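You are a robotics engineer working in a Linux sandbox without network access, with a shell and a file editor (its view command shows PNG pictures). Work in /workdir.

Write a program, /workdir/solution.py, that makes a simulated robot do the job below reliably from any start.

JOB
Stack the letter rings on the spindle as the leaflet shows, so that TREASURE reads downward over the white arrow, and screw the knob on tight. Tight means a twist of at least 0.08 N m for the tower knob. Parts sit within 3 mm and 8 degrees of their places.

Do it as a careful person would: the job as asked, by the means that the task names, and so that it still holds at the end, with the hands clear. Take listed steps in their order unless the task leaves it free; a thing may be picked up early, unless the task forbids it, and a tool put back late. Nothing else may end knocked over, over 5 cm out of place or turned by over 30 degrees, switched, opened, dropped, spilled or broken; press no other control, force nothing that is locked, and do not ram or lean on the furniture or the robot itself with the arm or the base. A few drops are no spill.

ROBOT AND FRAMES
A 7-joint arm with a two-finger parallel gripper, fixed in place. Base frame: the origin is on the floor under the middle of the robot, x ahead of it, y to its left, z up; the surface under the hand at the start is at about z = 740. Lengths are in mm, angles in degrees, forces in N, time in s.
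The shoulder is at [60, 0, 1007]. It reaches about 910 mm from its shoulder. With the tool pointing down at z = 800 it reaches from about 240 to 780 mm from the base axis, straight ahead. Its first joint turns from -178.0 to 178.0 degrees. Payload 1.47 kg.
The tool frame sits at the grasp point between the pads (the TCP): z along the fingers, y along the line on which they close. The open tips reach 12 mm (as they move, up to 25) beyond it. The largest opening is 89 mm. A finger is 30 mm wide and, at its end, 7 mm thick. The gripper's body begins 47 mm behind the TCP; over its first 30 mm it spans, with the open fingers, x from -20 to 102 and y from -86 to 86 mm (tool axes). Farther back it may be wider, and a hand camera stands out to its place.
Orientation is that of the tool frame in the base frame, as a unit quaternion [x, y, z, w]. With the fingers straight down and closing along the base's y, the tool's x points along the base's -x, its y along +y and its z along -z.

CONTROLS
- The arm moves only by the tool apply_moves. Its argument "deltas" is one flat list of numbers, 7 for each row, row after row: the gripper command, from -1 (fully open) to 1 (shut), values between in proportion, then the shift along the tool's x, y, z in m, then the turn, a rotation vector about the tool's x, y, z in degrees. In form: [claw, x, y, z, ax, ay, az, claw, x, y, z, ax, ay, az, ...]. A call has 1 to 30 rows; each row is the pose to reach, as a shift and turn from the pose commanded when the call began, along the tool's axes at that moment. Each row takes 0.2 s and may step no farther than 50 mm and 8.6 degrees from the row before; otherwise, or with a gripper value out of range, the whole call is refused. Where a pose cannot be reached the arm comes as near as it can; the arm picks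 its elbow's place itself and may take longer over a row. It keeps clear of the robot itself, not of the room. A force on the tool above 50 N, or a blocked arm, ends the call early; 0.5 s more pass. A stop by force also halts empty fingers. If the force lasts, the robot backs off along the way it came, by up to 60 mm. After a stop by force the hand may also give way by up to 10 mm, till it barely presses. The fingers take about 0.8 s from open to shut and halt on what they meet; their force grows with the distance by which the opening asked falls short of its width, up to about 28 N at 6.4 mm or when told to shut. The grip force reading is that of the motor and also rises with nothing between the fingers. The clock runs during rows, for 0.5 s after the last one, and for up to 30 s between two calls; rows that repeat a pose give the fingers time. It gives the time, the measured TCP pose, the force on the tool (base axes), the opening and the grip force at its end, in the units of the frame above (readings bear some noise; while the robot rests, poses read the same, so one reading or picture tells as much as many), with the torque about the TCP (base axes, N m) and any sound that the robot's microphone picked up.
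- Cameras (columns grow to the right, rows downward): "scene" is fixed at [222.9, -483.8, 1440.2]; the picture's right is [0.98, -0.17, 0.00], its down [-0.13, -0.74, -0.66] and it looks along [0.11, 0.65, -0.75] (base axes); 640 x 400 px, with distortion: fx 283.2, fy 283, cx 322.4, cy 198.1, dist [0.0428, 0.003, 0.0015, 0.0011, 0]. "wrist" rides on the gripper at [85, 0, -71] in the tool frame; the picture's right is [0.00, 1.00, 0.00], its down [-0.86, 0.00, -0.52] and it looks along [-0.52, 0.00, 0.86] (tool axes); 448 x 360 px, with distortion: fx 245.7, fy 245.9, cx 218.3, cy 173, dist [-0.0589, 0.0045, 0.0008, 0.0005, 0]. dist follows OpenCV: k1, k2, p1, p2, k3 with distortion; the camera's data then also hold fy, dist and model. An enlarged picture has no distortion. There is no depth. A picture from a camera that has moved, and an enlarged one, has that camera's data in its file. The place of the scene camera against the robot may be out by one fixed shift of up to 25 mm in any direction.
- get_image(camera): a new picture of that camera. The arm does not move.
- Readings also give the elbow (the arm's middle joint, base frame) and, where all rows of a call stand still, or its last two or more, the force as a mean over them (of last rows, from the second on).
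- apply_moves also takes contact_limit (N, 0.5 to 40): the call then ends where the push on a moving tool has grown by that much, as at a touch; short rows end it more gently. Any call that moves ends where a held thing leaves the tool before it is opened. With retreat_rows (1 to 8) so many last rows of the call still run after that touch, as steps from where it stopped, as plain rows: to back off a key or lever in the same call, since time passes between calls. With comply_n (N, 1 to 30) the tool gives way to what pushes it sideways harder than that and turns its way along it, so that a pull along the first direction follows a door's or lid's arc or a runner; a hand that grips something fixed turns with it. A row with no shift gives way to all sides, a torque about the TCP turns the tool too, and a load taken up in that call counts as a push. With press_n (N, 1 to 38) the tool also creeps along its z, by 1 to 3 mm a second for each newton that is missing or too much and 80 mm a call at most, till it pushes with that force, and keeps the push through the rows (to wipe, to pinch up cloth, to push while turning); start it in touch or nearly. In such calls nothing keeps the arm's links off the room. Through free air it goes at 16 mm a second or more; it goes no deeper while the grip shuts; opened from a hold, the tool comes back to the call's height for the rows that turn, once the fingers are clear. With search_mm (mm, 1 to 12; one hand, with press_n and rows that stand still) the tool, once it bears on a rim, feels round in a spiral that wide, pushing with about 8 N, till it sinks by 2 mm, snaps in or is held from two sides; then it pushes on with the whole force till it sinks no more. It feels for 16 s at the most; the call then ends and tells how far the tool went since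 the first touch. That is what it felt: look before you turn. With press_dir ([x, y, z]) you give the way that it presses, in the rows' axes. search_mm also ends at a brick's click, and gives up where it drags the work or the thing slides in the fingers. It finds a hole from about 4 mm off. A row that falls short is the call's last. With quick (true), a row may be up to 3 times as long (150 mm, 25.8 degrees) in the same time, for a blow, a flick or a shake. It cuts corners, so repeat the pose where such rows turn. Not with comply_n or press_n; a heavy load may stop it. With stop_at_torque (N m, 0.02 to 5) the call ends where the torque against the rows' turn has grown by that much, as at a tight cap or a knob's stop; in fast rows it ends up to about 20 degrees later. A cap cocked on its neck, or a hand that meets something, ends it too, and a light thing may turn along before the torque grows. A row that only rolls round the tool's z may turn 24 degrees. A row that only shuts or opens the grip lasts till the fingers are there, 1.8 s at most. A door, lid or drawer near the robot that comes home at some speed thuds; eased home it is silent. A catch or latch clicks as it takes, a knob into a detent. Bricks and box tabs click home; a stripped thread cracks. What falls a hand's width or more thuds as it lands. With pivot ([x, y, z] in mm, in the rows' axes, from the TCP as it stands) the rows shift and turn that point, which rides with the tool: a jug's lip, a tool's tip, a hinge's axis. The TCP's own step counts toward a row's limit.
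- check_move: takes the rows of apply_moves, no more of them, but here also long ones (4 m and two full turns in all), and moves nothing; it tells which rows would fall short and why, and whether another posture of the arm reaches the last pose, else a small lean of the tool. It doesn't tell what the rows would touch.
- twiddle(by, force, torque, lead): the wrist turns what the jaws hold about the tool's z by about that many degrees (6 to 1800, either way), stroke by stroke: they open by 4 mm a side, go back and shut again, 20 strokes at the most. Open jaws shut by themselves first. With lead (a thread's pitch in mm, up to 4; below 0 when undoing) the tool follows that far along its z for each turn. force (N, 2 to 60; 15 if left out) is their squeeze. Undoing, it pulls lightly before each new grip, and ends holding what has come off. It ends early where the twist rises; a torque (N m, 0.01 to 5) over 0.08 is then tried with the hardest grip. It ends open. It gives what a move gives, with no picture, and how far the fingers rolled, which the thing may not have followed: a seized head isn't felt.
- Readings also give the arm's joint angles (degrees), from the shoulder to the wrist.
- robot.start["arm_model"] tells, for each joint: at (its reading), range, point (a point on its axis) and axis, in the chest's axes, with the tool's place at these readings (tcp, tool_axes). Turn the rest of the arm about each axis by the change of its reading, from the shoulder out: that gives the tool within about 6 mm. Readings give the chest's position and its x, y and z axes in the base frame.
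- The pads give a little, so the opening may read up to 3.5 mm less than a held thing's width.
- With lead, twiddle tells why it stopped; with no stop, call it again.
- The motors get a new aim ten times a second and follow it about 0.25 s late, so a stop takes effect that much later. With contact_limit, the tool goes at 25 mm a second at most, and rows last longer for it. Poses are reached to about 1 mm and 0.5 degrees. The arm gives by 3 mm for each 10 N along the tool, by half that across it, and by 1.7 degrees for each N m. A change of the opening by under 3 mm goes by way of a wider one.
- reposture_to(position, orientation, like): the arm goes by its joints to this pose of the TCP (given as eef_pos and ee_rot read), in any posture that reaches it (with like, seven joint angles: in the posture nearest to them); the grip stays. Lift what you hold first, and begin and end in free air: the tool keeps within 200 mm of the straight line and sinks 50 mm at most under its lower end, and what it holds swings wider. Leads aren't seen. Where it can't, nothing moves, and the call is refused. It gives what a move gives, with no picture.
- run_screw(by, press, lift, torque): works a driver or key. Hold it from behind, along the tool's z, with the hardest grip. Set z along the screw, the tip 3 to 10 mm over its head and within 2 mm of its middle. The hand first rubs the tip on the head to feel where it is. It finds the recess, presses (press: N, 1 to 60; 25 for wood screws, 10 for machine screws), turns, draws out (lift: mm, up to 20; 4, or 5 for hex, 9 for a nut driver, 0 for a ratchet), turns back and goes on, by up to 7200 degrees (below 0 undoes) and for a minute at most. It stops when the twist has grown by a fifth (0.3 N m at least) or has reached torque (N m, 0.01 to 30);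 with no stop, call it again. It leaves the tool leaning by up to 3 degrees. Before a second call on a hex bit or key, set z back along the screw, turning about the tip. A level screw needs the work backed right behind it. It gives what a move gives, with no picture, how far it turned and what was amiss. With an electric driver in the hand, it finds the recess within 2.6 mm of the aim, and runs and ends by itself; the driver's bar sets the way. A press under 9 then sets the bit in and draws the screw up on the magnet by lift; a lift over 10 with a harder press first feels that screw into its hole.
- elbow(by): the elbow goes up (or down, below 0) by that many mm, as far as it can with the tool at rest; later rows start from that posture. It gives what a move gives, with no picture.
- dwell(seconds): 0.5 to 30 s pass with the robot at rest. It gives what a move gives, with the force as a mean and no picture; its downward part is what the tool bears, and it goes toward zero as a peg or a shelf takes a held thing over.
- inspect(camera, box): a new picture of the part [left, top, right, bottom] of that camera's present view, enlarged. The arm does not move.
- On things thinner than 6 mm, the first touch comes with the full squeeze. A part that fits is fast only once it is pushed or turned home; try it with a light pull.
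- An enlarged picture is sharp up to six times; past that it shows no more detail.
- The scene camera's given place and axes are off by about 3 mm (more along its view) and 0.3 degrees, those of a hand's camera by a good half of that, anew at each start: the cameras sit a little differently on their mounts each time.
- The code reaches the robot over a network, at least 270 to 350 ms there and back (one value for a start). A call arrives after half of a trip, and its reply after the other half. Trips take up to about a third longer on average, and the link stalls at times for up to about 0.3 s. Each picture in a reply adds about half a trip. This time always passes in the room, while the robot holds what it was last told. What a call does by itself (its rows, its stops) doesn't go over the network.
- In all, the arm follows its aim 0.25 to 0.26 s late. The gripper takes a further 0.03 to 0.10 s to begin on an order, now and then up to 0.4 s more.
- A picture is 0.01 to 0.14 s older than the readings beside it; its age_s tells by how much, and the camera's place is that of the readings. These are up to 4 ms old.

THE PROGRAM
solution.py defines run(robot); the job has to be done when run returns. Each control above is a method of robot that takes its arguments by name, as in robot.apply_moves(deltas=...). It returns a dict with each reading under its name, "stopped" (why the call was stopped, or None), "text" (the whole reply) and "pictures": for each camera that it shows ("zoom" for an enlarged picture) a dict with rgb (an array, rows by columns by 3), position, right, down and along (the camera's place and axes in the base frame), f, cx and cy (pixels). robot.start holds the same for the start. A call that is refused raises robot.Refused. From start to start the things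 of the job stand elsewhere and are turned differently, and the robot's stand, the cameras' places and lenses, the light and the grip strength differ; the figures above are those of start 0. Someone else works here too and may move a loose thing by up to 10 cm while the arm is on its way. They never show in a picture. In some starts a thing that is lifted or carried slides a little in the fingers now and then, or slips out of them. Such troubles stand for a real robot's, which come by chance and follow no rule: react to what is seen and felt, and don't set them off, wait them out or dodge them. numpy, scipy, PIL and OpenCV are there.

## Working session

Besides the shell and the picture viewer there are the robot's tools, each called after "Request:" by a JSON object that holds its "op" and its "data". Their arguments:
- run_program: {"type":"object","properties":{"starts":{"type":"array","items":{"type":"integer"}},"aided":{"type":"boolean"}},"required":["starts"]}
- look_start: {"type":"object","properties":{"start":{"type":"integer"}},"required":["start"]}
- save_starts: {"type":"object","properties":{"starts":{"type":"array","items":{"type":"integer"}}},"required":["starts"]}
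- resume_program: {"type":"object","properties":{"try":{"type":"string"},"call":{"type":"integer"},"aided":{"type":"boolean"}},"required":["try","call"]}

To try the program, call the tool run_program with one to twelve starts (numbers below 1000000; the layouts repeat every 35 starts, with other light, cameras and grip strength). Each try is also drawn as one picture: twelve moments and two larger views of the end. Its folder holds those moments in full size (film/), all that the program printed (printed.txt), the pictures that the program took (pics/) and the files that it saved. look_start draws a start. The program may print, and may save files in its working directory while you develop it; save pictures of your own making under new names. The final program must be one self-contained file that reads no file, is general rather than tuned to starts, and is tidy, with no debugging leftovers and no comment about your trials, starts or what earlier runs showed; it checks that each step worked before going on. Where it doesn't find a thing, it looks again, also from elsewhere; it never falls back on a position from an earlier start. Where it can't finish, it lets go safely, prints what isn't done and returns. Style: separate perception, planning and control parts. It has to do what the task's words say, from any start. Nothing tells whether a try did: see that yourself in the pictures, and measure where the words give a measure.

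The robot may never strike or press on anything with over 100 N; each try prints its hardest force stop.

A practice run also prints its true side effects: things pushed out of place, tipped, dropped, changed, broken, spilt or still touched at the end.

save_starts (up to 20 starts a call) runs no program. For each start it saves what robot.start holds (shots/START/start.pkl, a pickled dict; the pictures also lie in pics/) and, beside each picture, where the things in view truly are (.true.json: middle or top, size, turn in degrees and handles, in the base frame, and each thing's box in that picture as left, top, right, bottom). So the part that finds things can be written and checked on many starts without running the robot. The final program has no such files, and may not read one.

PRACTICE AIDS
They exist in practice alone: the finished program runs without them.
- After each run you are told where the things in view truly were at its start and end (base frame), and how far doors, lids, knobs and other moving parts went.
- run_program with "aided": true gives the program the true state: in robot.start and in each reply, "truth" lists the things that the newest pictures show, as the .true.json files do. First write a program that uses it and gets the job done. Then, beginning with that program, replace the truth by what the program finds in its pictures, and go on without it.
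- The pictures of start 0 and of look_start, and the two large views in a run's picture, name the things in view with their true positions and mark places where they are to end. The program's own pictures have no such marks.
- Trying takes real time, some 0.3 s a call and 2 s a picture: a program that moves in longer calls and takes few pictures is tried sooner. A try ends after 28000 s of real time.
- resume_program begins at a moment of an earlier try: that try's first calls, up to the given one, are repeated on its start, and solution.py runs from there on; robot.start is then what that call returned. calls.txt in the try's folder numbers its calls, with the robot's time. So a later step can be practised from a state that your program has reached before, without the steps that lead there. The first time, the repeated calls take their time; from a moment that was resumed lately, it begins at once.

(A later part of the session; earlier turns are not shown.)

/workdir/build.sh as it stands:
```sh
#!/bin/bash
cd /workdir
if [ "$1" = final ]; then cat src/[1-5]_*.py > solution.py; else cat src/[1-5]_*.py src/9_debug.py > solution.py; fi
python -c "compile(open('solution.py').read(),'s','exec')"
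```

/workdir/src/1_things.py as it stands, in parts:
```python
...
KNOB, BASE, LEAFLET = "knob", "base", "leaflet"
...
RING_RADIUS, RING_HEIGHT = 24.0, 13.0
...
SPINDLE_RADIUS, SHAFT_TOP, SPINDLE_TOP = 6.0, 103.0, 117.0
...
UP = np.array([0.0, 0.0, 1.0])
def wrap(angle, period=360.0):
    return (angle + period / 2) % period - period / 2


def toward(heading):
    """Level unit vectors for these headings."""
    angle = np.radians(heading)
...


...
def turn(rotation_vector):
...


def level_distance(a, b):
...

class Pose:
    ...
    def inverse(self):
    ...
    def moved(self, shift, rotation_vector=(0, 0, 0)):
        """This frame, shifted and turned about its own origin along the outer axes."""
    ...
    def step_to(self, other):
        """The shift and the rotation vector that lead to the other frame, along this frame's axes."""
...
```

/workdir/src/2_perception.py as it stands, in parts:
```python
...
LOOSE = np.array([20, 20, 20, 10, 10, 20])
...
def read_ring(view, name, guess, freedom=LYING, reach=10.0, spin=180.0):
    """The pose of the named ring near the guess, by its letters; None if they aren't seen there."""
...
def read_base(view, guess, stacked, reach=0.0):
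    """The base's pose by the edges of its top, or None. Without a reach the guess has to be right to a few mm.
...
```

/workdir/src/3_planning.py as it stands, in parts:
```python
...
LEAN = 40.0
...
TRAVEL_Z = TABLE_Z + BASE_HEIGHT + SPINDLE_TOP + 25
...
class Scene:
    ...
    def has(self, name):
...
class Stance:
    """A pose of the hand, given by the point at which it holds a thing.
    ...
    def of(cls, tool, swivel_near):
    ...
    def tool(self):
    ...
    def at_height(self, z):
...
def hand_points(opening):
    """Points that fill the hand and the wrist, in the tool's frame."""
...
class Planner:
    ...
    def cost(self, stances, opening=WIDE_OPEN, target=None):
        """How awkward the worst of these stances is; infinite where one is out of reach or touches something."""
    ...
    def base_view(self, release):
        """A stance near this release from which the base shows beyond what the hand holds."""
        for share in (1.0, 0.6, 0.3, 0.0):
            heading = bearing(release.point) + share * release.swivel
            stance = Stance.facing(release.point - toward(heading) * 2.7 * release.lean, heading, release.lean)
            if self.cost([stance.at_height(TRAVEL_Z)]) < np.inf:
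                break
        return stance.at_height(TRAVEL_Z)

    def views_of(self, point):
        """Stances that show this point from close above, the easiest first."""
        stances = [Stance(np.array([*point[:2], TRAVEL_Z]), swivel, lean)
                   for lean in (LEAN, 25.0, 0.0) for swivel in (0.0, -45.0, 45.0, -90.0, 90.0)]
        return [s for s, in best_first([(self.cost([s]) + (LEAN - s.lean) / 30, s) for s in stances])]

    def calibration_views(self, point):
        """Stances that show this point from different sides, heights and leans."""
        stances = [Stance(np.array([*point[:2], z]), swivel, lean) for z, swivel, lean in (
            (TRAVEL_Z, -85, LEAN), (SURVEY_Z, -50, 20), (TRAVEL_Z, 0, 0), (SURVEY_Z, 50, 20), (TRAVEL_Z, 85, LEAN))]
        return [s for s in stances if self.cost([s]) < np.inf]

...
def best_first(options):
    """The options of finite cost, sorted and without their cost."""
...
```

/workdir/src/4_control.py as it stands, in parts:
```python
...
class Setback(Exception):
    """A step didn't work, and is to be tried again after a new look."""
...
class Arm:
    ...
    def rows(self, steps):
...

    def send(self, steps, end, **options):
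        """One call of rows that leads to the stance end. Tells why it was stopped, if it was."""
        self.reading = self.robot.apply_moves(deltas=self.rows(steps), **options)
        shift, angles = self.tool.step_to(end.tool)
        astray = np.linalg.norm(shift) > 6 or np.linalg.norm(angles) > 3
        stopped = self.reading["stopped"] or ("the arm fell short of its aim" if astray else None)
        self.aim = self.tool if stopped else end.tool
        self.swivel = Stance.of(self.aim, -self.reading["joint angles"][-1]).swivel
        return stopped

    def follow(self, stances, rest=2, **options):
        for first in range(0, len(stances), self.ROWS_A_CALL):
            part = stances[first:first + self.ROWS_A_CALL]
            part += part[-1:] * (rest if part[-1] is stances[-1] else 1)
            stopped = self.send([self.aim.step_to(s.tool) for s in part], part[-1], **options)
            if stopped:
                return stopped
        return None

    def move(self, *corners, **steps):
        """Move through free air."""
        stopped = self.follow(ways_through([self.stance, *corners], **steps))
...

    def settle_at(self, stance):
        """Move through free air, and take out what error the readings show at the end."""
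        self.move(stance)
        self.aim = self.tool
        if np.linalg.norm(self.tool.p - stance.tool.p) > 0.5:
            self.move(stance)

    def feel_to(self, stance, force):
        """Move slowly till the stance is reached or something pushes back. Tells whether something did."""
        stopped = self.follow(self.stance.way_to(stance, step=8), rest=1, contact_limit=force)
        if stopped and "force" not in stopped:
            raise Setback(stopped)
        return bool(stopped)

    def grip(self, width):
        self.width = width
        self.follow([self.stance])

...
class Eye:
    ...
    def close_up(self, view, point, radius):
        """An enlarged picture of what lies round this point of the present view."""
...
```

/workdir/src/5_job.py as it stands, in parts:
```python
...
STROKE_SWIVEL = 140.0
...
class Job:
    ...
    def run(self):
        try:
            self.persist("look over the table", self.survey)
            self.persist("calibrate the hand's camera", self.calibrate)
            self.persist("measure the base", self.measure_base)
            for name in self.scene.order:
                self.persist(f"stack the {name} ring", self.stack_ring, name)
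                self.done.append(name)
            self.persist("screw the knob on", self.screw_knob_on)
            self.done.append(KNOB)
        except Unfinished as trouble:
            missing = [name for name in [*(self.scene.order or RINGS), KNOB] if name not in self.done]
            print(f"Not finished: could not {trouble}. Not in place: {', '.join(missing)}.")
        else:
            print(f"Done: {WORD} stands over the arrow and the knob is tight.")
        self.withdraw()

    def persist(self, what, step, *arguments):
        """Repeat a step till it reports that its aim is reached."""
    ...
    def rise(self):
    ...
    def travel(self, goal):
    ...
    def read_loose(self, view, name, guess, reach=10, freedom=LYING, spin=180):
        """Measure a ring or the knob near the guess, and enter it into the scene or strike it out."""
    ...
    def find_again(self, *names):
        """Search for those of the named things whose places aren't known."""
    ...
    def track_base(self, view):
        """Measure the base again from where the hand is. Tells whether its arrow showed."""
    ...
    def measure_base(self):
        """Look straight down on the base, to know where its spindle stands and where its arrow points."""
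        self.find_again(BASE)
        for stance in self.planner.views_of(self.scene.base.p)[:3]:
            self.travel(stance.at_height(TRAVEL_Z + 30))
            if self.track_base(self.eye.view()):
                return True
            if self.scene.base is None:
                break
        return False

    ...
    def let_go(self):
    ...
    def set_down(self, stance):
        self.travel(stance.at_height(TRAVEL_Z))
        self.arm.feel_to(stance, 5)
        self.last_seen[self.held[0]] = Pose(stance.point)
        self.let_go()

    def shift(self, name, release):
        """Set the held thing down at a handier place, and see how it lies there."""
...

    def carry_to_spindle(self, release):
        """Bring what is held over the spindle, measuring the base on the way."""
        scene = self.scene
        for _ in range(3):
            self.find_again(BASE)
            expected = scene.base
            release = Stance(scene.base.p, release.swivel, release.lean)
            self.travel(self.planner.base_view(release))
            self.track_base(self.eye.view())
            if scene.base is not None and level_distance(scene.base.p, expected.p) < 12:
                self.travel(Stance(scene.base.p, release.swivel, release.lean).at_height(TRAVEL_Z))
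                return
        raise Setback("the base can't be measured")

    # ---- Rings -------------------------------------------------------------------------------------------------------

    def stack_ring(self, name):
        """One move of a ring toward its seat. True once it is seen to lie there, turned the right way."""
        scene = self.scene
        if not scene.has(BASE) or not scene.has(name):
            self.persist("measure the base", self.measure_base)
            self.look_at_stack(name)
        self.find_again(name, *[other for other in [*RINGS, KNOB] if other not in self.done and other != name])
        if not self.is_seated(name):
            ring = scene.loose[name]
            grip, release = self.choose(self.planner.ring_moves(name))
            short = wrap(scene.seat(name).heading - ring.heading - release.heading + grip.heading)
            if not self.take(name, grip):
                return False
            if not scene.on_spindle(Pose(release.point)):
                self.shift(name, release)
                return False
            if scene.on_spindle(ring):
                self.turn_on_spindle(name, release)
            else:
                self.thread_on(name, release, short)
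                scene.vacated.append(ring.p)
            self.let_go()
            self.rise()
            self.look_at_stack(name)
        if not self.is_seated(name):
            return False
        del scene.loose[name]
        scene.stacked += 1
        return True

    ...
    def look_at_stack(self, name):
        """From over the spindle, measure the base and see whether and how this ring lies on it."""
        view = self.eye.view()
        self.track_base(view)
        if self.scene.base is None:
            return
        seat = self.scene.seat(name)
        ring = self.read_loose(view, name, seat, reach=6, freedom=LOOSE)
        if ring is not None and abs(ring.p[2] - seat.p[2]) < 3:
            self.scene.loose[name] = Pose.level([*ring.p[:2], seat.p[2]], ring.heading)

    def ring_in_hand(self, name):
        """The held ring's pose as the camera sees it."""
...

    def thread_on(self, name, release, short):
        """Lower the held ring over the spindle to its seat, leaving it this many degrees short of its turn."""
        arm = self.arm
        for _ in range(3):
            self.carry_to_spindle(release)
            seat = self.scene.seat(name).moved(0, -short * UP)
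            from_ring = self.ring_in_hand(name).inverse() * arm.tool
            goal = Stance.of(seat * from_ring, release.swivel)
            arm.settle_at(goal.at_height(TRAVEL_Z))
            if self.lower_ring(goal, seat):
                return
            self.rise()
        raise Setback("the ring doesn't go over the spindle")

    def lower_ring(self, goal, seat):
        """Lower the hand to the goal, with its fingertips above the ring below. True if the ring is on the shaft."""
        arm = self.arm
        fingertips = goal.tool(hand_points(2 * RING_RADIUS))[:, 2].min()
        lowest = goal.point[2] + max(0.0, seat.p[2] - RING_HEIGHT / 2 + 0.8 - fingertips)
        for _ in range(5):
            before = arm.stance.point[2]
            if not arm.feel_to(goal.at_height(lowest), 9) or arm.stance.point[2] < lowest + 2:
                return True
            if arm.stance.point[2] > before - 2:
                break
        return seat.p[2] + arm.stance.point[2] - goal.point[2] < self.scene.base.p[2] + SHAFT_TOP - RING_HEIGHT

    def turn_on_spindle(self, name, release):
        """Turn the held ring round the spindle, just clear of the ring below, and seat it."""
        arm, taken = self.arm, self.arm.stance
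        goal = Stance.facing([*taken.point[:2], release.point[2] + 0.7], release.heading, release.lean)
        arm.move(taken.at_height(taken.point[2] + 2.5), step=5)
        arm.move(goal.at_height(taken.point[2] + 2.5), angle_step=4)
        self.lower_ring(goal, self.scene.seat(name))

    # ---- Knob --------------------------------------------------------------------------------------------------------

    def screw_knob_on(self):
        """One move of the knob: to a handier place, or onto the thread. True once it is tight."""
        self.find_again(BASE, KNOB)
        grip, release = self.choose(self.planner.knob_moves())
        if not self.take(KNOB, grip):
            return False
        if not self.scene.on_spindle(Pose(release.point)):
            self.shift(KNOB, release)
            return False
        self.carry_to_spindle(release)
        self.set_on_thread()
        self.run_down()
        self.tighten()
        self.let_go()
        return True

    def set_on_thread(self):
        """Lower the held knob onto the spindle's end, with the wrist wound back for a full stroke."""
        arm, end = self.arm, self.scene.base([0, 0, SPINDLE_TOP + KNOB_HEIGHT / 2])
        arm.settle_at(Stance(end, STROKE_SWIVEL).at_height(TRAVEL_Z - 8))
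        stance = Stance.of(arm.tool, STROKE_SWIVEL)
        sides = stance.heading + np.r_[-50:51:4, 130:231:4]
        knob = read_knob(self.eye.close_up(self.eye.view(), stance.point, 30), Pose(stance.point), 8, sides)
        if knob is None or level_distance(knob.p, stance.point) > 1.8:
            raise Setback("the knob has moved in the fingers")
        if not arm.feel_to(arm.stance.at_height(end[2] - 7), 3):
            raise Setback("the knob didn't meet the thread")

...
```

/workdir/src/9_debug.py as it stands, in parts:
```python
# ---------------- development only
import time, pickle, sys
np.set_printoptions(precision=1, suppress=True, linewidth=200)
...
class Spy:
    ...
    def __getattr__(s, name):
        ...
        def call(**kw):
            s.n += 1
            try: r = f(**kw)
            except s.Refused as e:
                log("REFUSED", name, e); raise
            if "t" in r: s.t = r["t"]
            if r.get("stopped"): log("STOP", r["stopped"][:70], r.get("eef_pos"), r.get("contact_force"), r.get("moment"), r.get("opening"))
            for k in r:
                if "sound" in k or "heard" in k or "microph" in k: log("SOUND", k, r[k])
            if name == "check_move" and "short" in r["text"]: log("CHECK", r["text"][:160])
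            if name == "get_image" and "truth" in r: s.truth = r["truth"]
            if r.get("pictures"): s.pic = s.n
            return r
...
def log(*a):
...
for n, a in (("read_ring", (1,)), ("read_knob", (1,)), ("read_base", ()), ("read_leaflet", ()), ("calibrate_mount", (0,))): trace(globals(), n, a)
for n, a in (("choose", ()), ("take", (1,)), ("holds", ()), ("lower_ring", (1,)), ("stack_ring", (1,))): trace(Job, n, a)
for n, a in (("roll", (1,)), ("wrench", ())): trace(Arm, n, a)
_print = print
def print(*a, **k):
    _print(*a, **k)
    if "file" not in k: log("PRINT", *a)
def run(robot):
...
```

```bash
cd /workdir && python - <<'E'
p='src/4_control.py'; s=open(p).read()
a=s.index("    def send(self"); b=s.index("    def follow(self")
s=s[:a]+'''    def send(self, steps, end, **options):
        """One call of rows that leads to the stance end. Tells why it was stopped, if it was."""
        self.reading = self.robot.apply_moves(deltas=self.rows(steps), **options)
        stopped = self.reading["stopped"]
        if not stopped and self.misses(end):
            self.reading = self.robot.dwell(seconds=1.0)
            stopped = "the arm fell short of its aim" if self.misses(end) else None
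        self.aim = self.tool if stopped else end.tool
        self.swivel = Stance.of(self.aim, self.swivel if stopped else end.swivel).swivel
        return stopped

    def misses(self, stance):
        shift, angles = self.tool.step_to(stance.tool)
        return np.linalg.norm(shift) > 6 or np.linalg.norm(angles) > 3

    def rest(self):
        """Let the arm settle, and go on from where it really is."""
        self.reading = self.robot.dwell(seconds=0.5)
        self.aim = self.tool

'''+s[b:]
a=s.index("    def settle_at(self"); b=s.index("    def feel_to(self")
s=s[:a]+s[b:]
s=s.replace('''    def grip(self, width):''','''    def press_down(self, force, **options):
        """Creep straight down for a few seconds, pushing no harder than this."""
        down = [float(value) for value in -UP @ self.aim.R]
        self.reading = self.robot.apply_moves(deltas=self.rows([(np.zeros(3), np.zeros(3))] * 5), press_n=force,
                                              press_dir=down, **options)
        self.aim = self.tool

    def grip(self, width):''')
open(p,'w').write(s)

p='src/5_job.py'; s=open(p).read()
a=s.index("    def carry_to_spindle"); b=s.index("    # ---- Rings")
s=s[:a]+'''    def carry_to_spindle(self, release):
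        """Bring what is held over the spindle, checking on the way that the tower stands where it stood."""
        scene = self.scene
        self.travel(self.planner.base_view(release))
        view = self.eye.view()
        if scene.stacked:
            top = scene.order[scene.stacked - 1]
            expected = scene.seat(top)
            seen = read_ring(self.eye.close_up(view, expected.p, 36), top, expected, reach=6, spin=9)
        else:
            expected = scene.base
            seen, _ = read_base(self.eye.close_up(view, expected.p, 90), expected, 0)
        if seen is None or level_distance(seen.p, expected.p) > 2.5 or abs(wrap(seen.heading - expected.heading)) > 4:
            scene.base = None
            raise Setback("the tower is not as it was")
        self.travel(release.at_height(TRAVEL_Z))
        self.arm.rest()

'''+s[b:]
a=s.index("    def thread_on"); b=s.index("    def turn_on_spindle")
s=s[:a]+'''    def thread_on(self, name, release, short):
        """Lower the held ring over the spindle to its seat, leaving it this many degrees short of its turn."""
        arm, seat = self.arm, self.scene.seat(name).moved(0, -short * UP)
        self.carry_to_spindle(release)
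        for _ in range(3):
            goal = Stance.of(seat * self.ring_in_hand(name).inverse() * arm.tool, release.swivel)
            arm.move(goal.at_height(TRAVEL_Z - 5))
            if self.find_shaft(goal, seat) and self.lower_ring(goal, seat):
                return
            self.rise()
            arm.rest()
        raise Setback("the ring doesn't go over the spindle")

    def find_shaft(self, goal, seat):
        """Get the ring's close bore past the thread and over the shaft's shoulder, feeling round for it if need be."""
        arm = self.arm
        shoulder = goal.point[2] - seat.p[2] + self.scene.base.p[2] + SHAFT_TOP + RING_HEIGHT / 2
        if arm.feel_to(goal.at_height(shoulder + 5), 5):
            return False
        for options in ({}, {"search_mm": 3}):
            arm.press_down(4, **options)
            if arm.stance.point[2] < shoulder - 3:
                return True
        return False

    def lower_ring(self, goal, seat):
        """Lower the ring along the shaft, with the fingertips above the ring below. True if it has come down."""
        arm = self.arm
        fingertips = goal.tool(hand_points(2 * RING_RADIUS))[:, 2].min()
        lowest = goal.point[2] + max(0.0, seat.p[2] - RING_HEIGHT / 2 + 0.8 - fingertips)
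        for _ in range(4):
            if arm.stance.point[2] < lowest + 1.5:
                break
            arm.feel_to(arm.stance.at_height(lowest), 9)
        return arm.stance.point[2] < lowest + 5

'''+s[b:]
s=s.replace('''        arm.settle_at(Stance(end, STROKE_SWIVEL).at_height(TRAVEL_Z - 8))
        stance = Stance.of(arm.tool, STROKE_SWIVEL)
''','''        arm.move(Stance(end, STROKE_SWIVEL).at_height(TRAVEL_Z - 8))
        arm.rest()
        stance = arm.stance
''')
s=s.replace('''        if not arm.feel_to(arm.stance.at_height(end[2] - 7), 3):''','''        arm.move(Stance(end, STROKE_SWIVEL).at_height(end[2] + 4))
        if not arm.feel_to(arm.stance.at_height(end[2] - 7), 3):''')
s=s.replace('''        if not scene.has(BASE) or not scene.has(name):
            self.persist("measure the base", self.measure_base)
            self.look_at_stack(name)
''','''        if not scene.has(BASE) or not scene.has(name):
            self.look_at_stack(name)
''')
s=s.replace('''            self.let_go()
            self.rise()
            self.look_at_stack(name)''','''            self.let_go()
            self.look_at_stack(name)''')
s=s.replace('''        view = self.eye.view()
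        self.track_base(view)
        if self.scene.base is None:
            return
        seat = self.scene.seat(name)
        ring = self.read_loose(view, name, seat, reach=6, freedom=LOOSE)''','''        self.persist("measure the base", self.measure_base)
        seat = self.scene.seat(name)
        ring = self.read_loose(self.eye.view(), name, seat, reach=6, freedom=LOOSE)''')
s=s.replace('''        for stance in self.planner.views_of(self.scene.base.p)[:3]:
            self.travel(stance.at_height(TRAVEL_Z + 30))
''','''        for stance in self.planner.views_of(self.scene.base.p, self.arm.swivel)[:3]:
            self.travel(stance)
''')
s=s.replace('''        self.find_again(BASE, KNOB)
''','''        if not self.scene.has(BASE):
            self.persist("measure the base", self.measure_base)
        self.find_again(KNOB)
''')
open(p,'w').write(s)

p='src/3_planning.py'; s=open(p).read()
a=s.index("    def views_of"); b=s.index("    def calibration_views")
s=s[:a]+'''    def views_of(self, point, swivel_now=0.0):
        """Stances that show this point from close above, the easiest first."""
        stances = [Stance(np.array([*point[:2], TRAVEL_Z]), swivel, lean)
                   for lean in (LEAN, 25.0, 0.0) for swivel in (swivel_now, 0.0, -45.0, 45.0, -90.0, 90.0)]
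        return [s for s, in best_first([(self.cost([s]) + (LEAN - s.lean) / 20 + abs(s.swivel - swivel_now) / 90, s)
                                        for s in stances])]

'''+s[b:]
s=s.replace("toward(heading) * 2.7 * release.lean","toward(heading) * (25 + 1.5 * release.lean)")
open(p,'w').write(s)

p='src/9_debug.py'; s=open(p).read()
s=s.replace('''            if "t" in r: s.t = r["t"]
''','''            if "t" in r:
                s.t = r["t"]
                _q.write(json.dumps([s.n, name, r["t"], r["joint angles"], r["elbow"], r["eef_pos"], r["ee_rot"], len(kw.get("deltas", [])) // 7, r["contact_force"], r["opening"]]) + "\\n")
            if "the tool went since the first touch" in r: log("SEARCH", r["the tool went since the first touch"])
''')
s=s.replace("import time, pickle, sys","import time, pickle, sys, json\n_q = open('q.txt', 'w', buffering=1)")
s=s.replace('''("lower_ring", (1,)),''','''("lower_ring", (1,)), ("find_shaft", ()),''')
s=s.replace('''def print(*a, **k):
    _print(*a, **k)
''','''def print(*a, **k):
    if "file" in k or not str(a[0]).startswith("Setback"): _print(*a, **k)
''')
open(p,'w').write(s)
E
./build.sh
```

```text
(no output)
```

Request:
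{"op": "run_program", "data": {"starts": [0,9,15], "aided": true}}

```text
start 0: the program ran to its end; ended at 1120 s after 552 calls; force stops 0; side effects: none; picture: runs/018_start0/film.png
truly, at the start (base frame, mm): letter ring middle [626.0, 64.0, 746.0], turned 75.0 degrees; letter ring middle [591.0, 364.0, 746.0], turned -49.0 degrees; letter ring middle [364.0, 112.0, 746.0], turned 136.0 degrees; letter ring middle [436.0, 221.0, 746.0], turned -20.0 degrees; letter ring middle [710.0, 332.0, 746.0], turned 87.0 degrees; letter ring middle [445.0, 4.0, 746.0], turned 26.0 degrees; letter ring middle [466.0, 98.0, 746.0], turned -133.0 degrees; letter ring middle [477.0, 471.0, 746.0], turned -86.0 degrees; tower knob middle [603.0, -115.0, 749.0], turned 5.0 degrees; code tower base middle [595.0, 200.0, 811.0], turned -90.0 degrees
truly, at the end (base frame, mm): letter ring middle [595.0, 200.0, 772.0], turned -90.0 degrees; letter ring middle [595.0, 200.0, 785.0], turned -90.0 degrees; letter ring middle [595.0, 200.0, 798.0], turned -90.0 degrees; letter ring middle [595.0, 200.0, 811.0], turned -90.0 degrees; letter ring middle [658.0, 289.0, 746.0], turned -144.0 degrees; letter ring middle [445.0, 4.0, 746.0], turned 26.0 degrees; letter ring middle [466.0, 98.0, 746.0], turned -133.0 degrees; tower knob middle [603.0, -115.0, 749.0], turned 5.0 degrees; type block middle [480.0, -249.0, 756.0], turned -86.0 degrees; type block middle [536.0, -249.0, 756.0], turned -90.0 degrees; type block middle [592.0, -249.0, 756.0], turned -88.0 degrees; type block middle [480.0, -302.0, 756.0], turned -86.0 degrees; type block middle [536.0, -302.0, 756.0], turned -89.0 degrees; type block middle [592.0, -302.0, 756.0], turned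 -98.0 degrees; code tower base middle [595.0, 200.0, 811.0], turned -90.0 degrees; type block middle [480.0, -355.0, 756.0], turned -93.0 degrees
Not finished: could not stack the green ring. Not in place: green, pink, yellow, blue, knob.

start 9: the program ran to its end; ended at 1029 s after 566 calls; force stops 0; side effects: none; picture: runs/018_start9/film.png
truly, at the start (base frame, mm): letter ring middle [708.0, 260.0, 746.0], turned 168.0 degrees; letter ring middle [684.0, 444.0, 746.0], turned -33.0 degrees; letter ring middle [588.0, 155.0, 746.0], turned -56.0 degrees; letter ring middle [629.0, 604.0, 746.0], turned 137.0 degrees; letter ring middle [490.0, 398.0, 746.0], turned -133.0 degrees; letter ring middle [395.0, 144.0, 746.0], turned 60.0 degrees; letter ring middle [490.0, 85.0, 746.0], turned -150.0 degrees; letter ring middle [715.0, 342.0, 746.0], turned -67.0 degrees; tower knob middle [578.0, -3.0, 749.0], turned -167.0 degrees; type block middle [480.0, -149.0, 756.0], turned -86.0 degrees; type block middle [536.0, -149.0, 756.0], turned -90.0 degrees; code tower base middle [595.0, 300.0, 811.0], turned -90.0 degrees
truly, at the end (base frame, mm): letter ring middle [595.0, 300.0, 772.0], turned -90.0 degrees; letter ring middle [595.0, 300.0, 785.0], turned -90.0 degrees; letter ring middle [595.0, 300.0, 798.0], turned -90.0 degrees; letter ring middle [595.0, 300.0, 811.0], turned -90.0 degrees; letter ring middle [595.0, 300.0, 824.0], turned -89.0 degrees; letter ring middle [595.0, 300.0, 837.0], turned -90.0 degrees; letter ring middle [595.0, 300.0, 850.0], turned -90.0 degrees; letter ring middle [595.0, 300.0, 863.0], turned -89.0 degrees; tower knob middle [673.0, 472.0, 749.0], turned -105.0 degrees; code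 tower base middle [595.0, 300.0, 811.0], turned -90.0 degrees
Not finished: could not screw the knob on. Not in place: knob.

start 15: the program ran to its end; ended at 728 s after 470 calls; force stops 0; side effects: none; picture: runs/018_start15/film.png
truly, at the start (base frame, mm): letter ring middle [393.0, 460.0, 746.0], turned 175.0 degrees; letter ring middle [272.0, 811.0, 746.0], turned -111.0 degrees; letter ring middle [433.0, 348.0, 746.0], turned 91.0 degrees; letter ring middle [244.0, 709.0, 746.0], turned -173.0 degrees; letter ring middle [142.0, 552.0, 746.0], turned -101.0 degrees; letter ring middle [279.0, 529.0, 746.0], turned -174.0 degrees; letter ring middle [528.0, 407.0, 746.0], turned -97.0 degrees; letter ring middle [103.0, 663.0, 746.0], turned 68.0 degrees; tower knob middle [444.0, 511.0, 749.0], turned 99.0 degrees
truly, at the end (base frame, mm): letter ring middle [350.0, 633.0, 772.0], turned -45.0 degrees; letter ring middle [350.0, 633.0, 785.0], turned -45.0 degrees; letter ring middle [350.0, 633.0, 798.0], turned -45.0 degrees; letter ring middle [350.0, 633.0, 811.0], turned -45.0 degrees; letter ring middle [350.0, 633.0, 824.0], turned -45.0 degrees; letter ring middle [350.0, 633.0, 837.0], turned -45.0 degrees; letter ring middle [349.0, 633.0, 850.0], turned -45.0 degrees; letter ring middle [349.0, 633.0, 863.0], turned -45.0 degrees; tower knob middle [444.0, 511.0, 749.0], turned 99.0 degrees; code tower base middle [350.0, 633.0, 811.0], turned -45.0 degrees
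Not finished: could not measure the base. Not in place: blue, knob.
```

```bash
cd /workdir; cat > lg.sh <<'E'
#!/bin/bash
# compact event log of a try
grep -E "PRINT|STOP|SOUND|SEARCH|REFUSED|CHECK|None|False|choose${2:+|$2}" runs/$1/log.txt | grep -v "stack_ring\|read_leaflet" | sed 's/ t0.0//g; s/stopped in row//; s/the force on the tool changed by as much as was ask[e]*/F/; s/PRINT Setback while trying to/!!/; s/ w[0-9]*\]/]/; s/  */ /g' | cut -c1-${W:-135}
E
chmod +x lg.sh; for s in 0 9 15; do echo == $s; ./lg.sh 018_start$s | head -42; done
```

```text
== 0
[5 t11] read_ring orange -> None 
[36 t57] CHECK would fall short: row 7, 8 (row 7: the arm is stretched; short by 14.0 mm and 127.0 degrees; another posture of the arm 
[37 t57] choose -> (S[630.9 64.8 746.5] s113 l40, S[595.6 200. 771.5] s-66 l40) 
[69 t120] choose -> (S[593.6 363.9 746.5] s22 l40, S[596. 199.9 784.5] s-5 l40) 
[100 t182] choose -> (S[368.1 111.3 746.5] s-109 l40, S[595.9 200. 797.5] s24 l40) 
[130 t234] choose -> (S[436.8 221.1 746.3] s54 l40, S[595.7 199.9 810.5] s-6 l40) 
[160 t283] choose -> (S[713.7 333.3 746.5] s45 l30, S[595.8 199.9 823.5] s-126 l30) 
[172 t312] STOP 10: the held thing left the tool; the commanded pose is [645.6, 302.2, 930.1] [-0.3, 1.8, 0.3] [-0.09, 0.0, -0.08] 0.0
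[172 t312] SOUND heard thud
[172 t312] !! stack the green ring: 10: the held thing left the tool; the commanded pose is now the measured one
[172 t312] holds -> False 
[178 t315] read_ring green -> None 
[181 t321] read_ring green -> None 
[184 t328] read_ring green -> None 
[187 t335] read_ring green -> None 
[190 t342] read_ring green -> None 
[193 t348] read_ring green -> None 
[196 t356] read_ring green -> None 
[201 t371] read_ring green -> None 
[204 t376] read_ring green -> None 
[215 t410] !! stack the green ring: not found: green
[220 t415] read_ring green -> None 
[223 t421] read_ring green -> None 
[226 t427] read_ring green -> None 
[229 t432] read_ring green -> None 
[232 t438] read_ring green -> None 
[235 t443] read_ring green -> None 
[238 t448] read_ring green -> None 
[243 t462] read_ring green -> None 
[246 t467] read_ring green -> None 
[257 t500] !! stack the green ring: not found: green
[262 t504] read_ring green -> None 
[265 t510] read_ring green -> None 
[268 t516] read_ring green -> None 
[271 t521] read_ring green -> None 
[274 t527] read_ring green -> None 
[277 t532] read_ring green -> None 
[280 t538] read_ring green -> None 
[285 t551] read_ring green -> None 
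[288 t556] read_ring green -> None 
[299 t588] !! stack the green ring: not found: green
[304 t593] read_ring green -> None 
== 9
[35 t58] choose -> (S[709.5 261.6 746.5] s-79 l40, S[595. 300.2 771.5] s16 l40) 
[67 t122] choose -> (S[685.5 446.3 746.5] s-23 l40, S[595.5 300.6 784.5] s-74 l40) 
[89 t166] STOP 11: F [594.9, 300.1, 817.9] [1.6, -0.9, 2.5] [-0.11, -0.04, 0.0] 46.3
[90 t167] STOP 2: F [594.8, 300.1, 818.0] [0.7, -1.7, 0.2] [0.0, -0.07, 0.04] 46.3
[91 t168] STOP 3: F [594.8, 300.2, 817.7] [0.3, -2.7, -0.2] [0.02, -0.02, 0.03] 46.3
[92 t170] STOP 2: F [595.0, 300.2, 817.6] [-0.8, -0.4, 0.7] [-0.03, 0.03, 0.03] 46.3
[92 t170] lower_ring S[596.2 298.8 783.7] s-74 l35 -> False 
[100 t192] SEARCH [-0.8, 0.3, -9.6]
[100 t192] STOP 5: it sank and bears again, or is held from two sides; [594.8, 300.2, 817.5] [-0.2, -0.1, -0.3] [-0.05, -0.02, -0.01] 4
[101 t193] STOP 3: F [594.8, 300.2, 817.3] [-1.1, -1.1, 0.3] [0.01, -0.06, 0.03] 46.3
[102 t195] STOP 2: F [595.1, 300.3, 817.4] [-0.7, -0.5, 0.0] [0.0, -0.03, 0.01] 46.3
[103 t196] STOP 2: F [595.0, 300.3, 817.3] [0.3, -0.2, -0.5] [-0.01, -0.01, -0.03] 46.3
[104 t198] STOP 2: F [595.2, 300.3, 817.7] [-1.6, -1.1, 2.0] [0.01, -0.08, 0.0] 46.3
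[104 t198] lower_ring S[596.6 298.8 783.3] s-74 l35 -> False 
[112 t221] SEARCH [-0.7, -0.1, -0.5]
[112 t221] STOP 5: it sank and bears again, or is held from two sides; [594.3, 299.9, 816.9] [0.6, 0.4, 0.9] [0.0, -0.08, 0.01] 46.3
[113 t222] STOP 2: F [594.3, 300.1, 816.8] [-0.1, -0.2, 0.4] [-0.01, 0.01, 0.01] 46.3
[114 t223] STOP 3: F [594.5, 300.1, 816.6] [0.3, -0.5, 0.2] [-0.01, 0.05, 0.02] 46.3
[115 t225] STOP 3: F [594.4, 300.5, 815.8] [-0.2, -1.1, -0.1] [0.0, -0.02, 0.0] 46.3
[116 t226] STOP 3: F [594.4, 300.7, 814.5] [-1.8, -0.2, -0.7] [0.01, -0.12, -0.04] 46.3
[116 t226] lower_ring S[596.4 298.6 783.6] s-74 l35 -> False 
[118 t230] !! stack the orange ring: the ring doesn't go over the spindle
[127 t247] read_ring orange -> None 
[131 t252] choose -> (S[682.4 444.8 746.5] s-24 l40, S[595.5 300.3 784.5] s-74 l40) 
[162 t315] choose -> (S[588.4 156.3 746.5] s32 l40, S[595.6 300.3 797.5] s-14 l40) 
[184 t369] SEARCH [0.7, 0.7, -59.3]
[193 t376] choose -> (S[630.6 607.4 746.5] s-15 l40, S[595.4 300.5 810.5] s90 l40) 
[224 t438] choose -> (S[595.3 300. 810.5] s-30 l40, S[595.2 300.5 810.5] s16 l40) 
[241 t468] choose -> (S[490.1 400.8 746.5] s-41 l40, S[595.6 300.3 823.5] s16 l40) 
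[272 t530] choose -> (S[395.4 145.7 746.5] s81 l40, S[595.2 300.5 836.5] s-74 l40) 
[294 t595] SEARCH [-0.8, 0.4, 0.1]
[303 t602] choose -> (S[490.7 85.7 746.1] s-56 l20, S[595.7 300.3 849.5] s-14 l20) 
[325 t649] SEARCH [-1.0, -0.2, -25.9]
[325 t649] STOP 5: it sank and bears again, or is held from two sides; [595.5, 300.0, 871.3] [-0.4, -0.1, 0.7] [-0.01, 0.04, -0.01] 46.
[330 t654] read_base -> (P[595.4 300.5 765. ] h-179.7, False) [([595.0, 300.0, 811.0], -180.0)]
[336 t657] choose -> (S[716.8 343.9 746.5] s10 l20, S[595.5 300.5 862.5] s-14 l20) 
[363 t702] read_base -> (P[595.5 300.4 765. ] h-179.7, False) [([595.0, 300.0, 811.0], -180.0)]
[366 t704] read_base -> (P[595.3 300.4 765. ] h-179.7, False) [([595.0, 300.0, 811.0], -180.0)]
[369 t708] read_base -> (P[595.5 300.5 765. ] h-179.7, False) [([595.0, 300.0, 811.0], -180.0)]
[372 t711] read_base -> (P[595.5 300.5 765. ] h-179.7, False) [([595.0, 300.0, 811.0], -180.0)]
[375 t714] read_base -> (P[595.5 300.5 765. ] h-179.7, False) [([595.0, 300.0, 811.0], -180.0)]
[378 t718] read_base -> (P[595.3 300.5 765. ] h-179.7, False) [([595.0, 300.0, 811.0], -180.0)]
== 15
[34 t56] choose -> (S[392.9 458.6 746.5] s-75 l40, S[349.8 633. 771.5] s54 l40) 
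[64 t108] choose -> (S[273.3 810.2 746.5] s-22 l40, S[349.6 633. 784.5] s54 l40) 
[94 t159] choose -> (S[433.4 347.9 745.8] s92 l40, S[349.7 633. 797.5] s-66 l40) 
[116 t210] SEARCH [0.2, -1.8, -68.3]
[125 t218] choose -> (S[244. 708.8 746.5] s-54 l40, S[350.1 633.1 810.5] s84 l40) 
[136 t242] STOP 8: the held thing left the tool; the commanded pose is [240.2, 710.1, 911.5] [0.4, 0.8, 2.2] [-0.1, 0.15, -0.02] 0.0
[136 t242] !! stack the red ring: 8: the held thing left the tool; the commanded pose is now the measured one
[136 t242] holds -> False 
[143 t247] read_ring red -> None 
[147 t253] choose -> (S[242.7 708.8 746.5] s-54 l40, S[350.2 633. 810.5] s84 l40) 
[177 t306] choose -> (S[141.4 552.5 746.5] s-48 l40, S[349.5 633.2 823.5] s24 l40) 
[207 t357] choose -> (S[279.1 528.1 746.5] s-77 l40, S[349.6 633.3 836.5] s54 l40) 
[229 t409] SEARCH [-0.8, -0.8, -38.7]
[229 t409] STOP 5: it sank and bears again, or is held from two sides; [352.0, 628.2, 859.7] [0.1, 0.3, 0.3] [-0.01, 0.02, -0.01] 46.4
[238 t415] choose -> (S[527.6 405.3 746.5] s-4 l40, S[349.6 633.1 849.5] s24 l40) 
[245 t433] read_ring yellow -> None 
[245 t433] !! stack the yellow ring: the yellow is not where it was
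[249 t440] read_base -> (P[349.9 633. 765. ] h-135.3, False) [([350.0, 633.0, 811.0], -135.0)]
[252 t443] read_base -> (P[349.8 633.3 765. ] h-135.3, False) [([350.0, 633.0, 811.0], -135.0)]
[255 t446] read_base -> (P[350.2 633. 765. ] h-135.3, False) [([350.0, 633.0, 811.0], -135.0)]
[258 t450] read_base -> (P[350.2 633.2 765. ] h-135.3, False) [([350.0, 633.0, 811.0], -135.0)]
[261 t452] read_base -> (P[350.2 633.2 765. ] h-135.3, False) [([350.0, 633.0, 811.0], -135.0)]
[264 t456] read_base -> (P[349.8 633.2 765. ] h-135.3, False) [([350.0, 633.0, 811.0], -135.0)]
[267 t459] read_base -> (P[349.9 633.2 765. ] h-135.3, False) [([350.0, 633.0, 811.0], -135.0)]
[270 t462] read_base -> (P[349.8 633.2 765. ] h-135.3, False) [([350.0, 633.0, 811.0], -135.0)]
[273 t466] read_base -> (P[350. 633.2 765. ] h-135.3, False) [([350.0, 633.0, 811.0], -135.0)]
[276 t468] read_base -> (P[350. 633.2 765. ] h-135.3, False) [([350.0, 633.0, 811.0], -135.0)]
[279 t471] read_base -> (P[350. 633.2 765. ] h-135.3, False) [([350.0, 633.0, 811.0], -135.0)]
[282 t475] read_base -> (P[349.9 633.4 765. ] h-135.3, False) [([350.0, 633.0, 811.0], -135.0)]
[285 t478] read_base -> (P[350.1 633.3 765. ] h-135.3, False) [([350.0, 633.0, 811.0], -135.0)]
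[288 t481] read_base -> (P[350. 633.3 765. ] h-135.3, False) [([350.0, 633.0, 811.0], -135.0)]
[293 t485] read_ring yellow -> None 
[297 t491] choose -> (S[593.7 392.2 746.5] s-4 l40, S[349.7 632.9 849.5] s24 l40) 
[327 t538] choose -> (S[103.2 663. 746.5] s56 l40, S[349.8 633.2 862.5] s-36 l40) 
[339 t567] STOP 9: the held thing left the tool; the commanded pose is [182.1, 632.9, 927.9] [-1.8, 0.7, -1.2] [-0.01, -0.08, -0.06] 0.
[339 t567] SOUND heard thud
[339 t567] !! stack the blue ring: 9: the held thing left the tool; the commanded pose is now the measured one
[339 t567] holds -> False 
[343 t571] read_base -> (P[349.8 633.3 765. ] h-135.3, False) [([350.0, 633.0, 811.0], -135.0)]
[346 t574] read_base -> (P[349.8 633.3 765. ] h-135.3, False) [([350.0, 633.0, 811.0], -135.0)]
[351 t578] read_ring blue -> None 
[355 t583] choose -> (S[154.3 633.5 746.5] s63 l30, S[349.4 633. 862.5] s-6 l30) 
```

```bash
cd /workdir && cat > dev/qplot.py <<'E'
import json,sys,numpy as np,cv2
runs=sys.argv[1:]
im=np.full((330*len(runs),1400,3),255,np.uint8)
cols=[(0,0,255),(0,160,0),(255,0,0),(150,150,150),(0,170,220),(200,0,200),(120,60,0)]
for k,r in enumerate(runs):
    Q=[json.loads(l) for l in open(f'/workdir/runs/{r}/q.txt')]
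    n=np.array([q[0] for q in Q]); J=np.array([q[3] for q in Q]); E=np.array([q[4][2] for q in Q])
    x=(n/600*1400).astype(int); y0=330*k+165
    for v in (-180,-90,0,90,180): cv2.line(im,(0,int(y0-v*.85)),(1400,int(y0-v*.85)),(220,220,220),1)
    for c in range(0,600,50): cv2.putText(im,str(c),(int(c/600*1400),y0+163),0,.4,(0,0,0))
    for j in (0,1,2,4,5,6): cv2.polylines(im,[np.c_[x,(y0-J[:,j]*.85).astype(int)]],False,cols[j],1)
    cv2.polylines(im,[np.c_[x,(y0-(E-1130)*.85).astype(int)]],False,(0,0,0),2)
    cv2.putText(im,r+' q1 red q2 green q3 blue q5 yellow q6 magenta q7 navy, elbow-1130 black',(5,330*k+10),0,.4,(0,0,0))
cv2.imwrite('/workdir/pics/t.png',im)
E
python dev/qplot.py 018_start0 018_start9 018_start15
```

```text
(no output)
```

View /workdir/pics/t.png

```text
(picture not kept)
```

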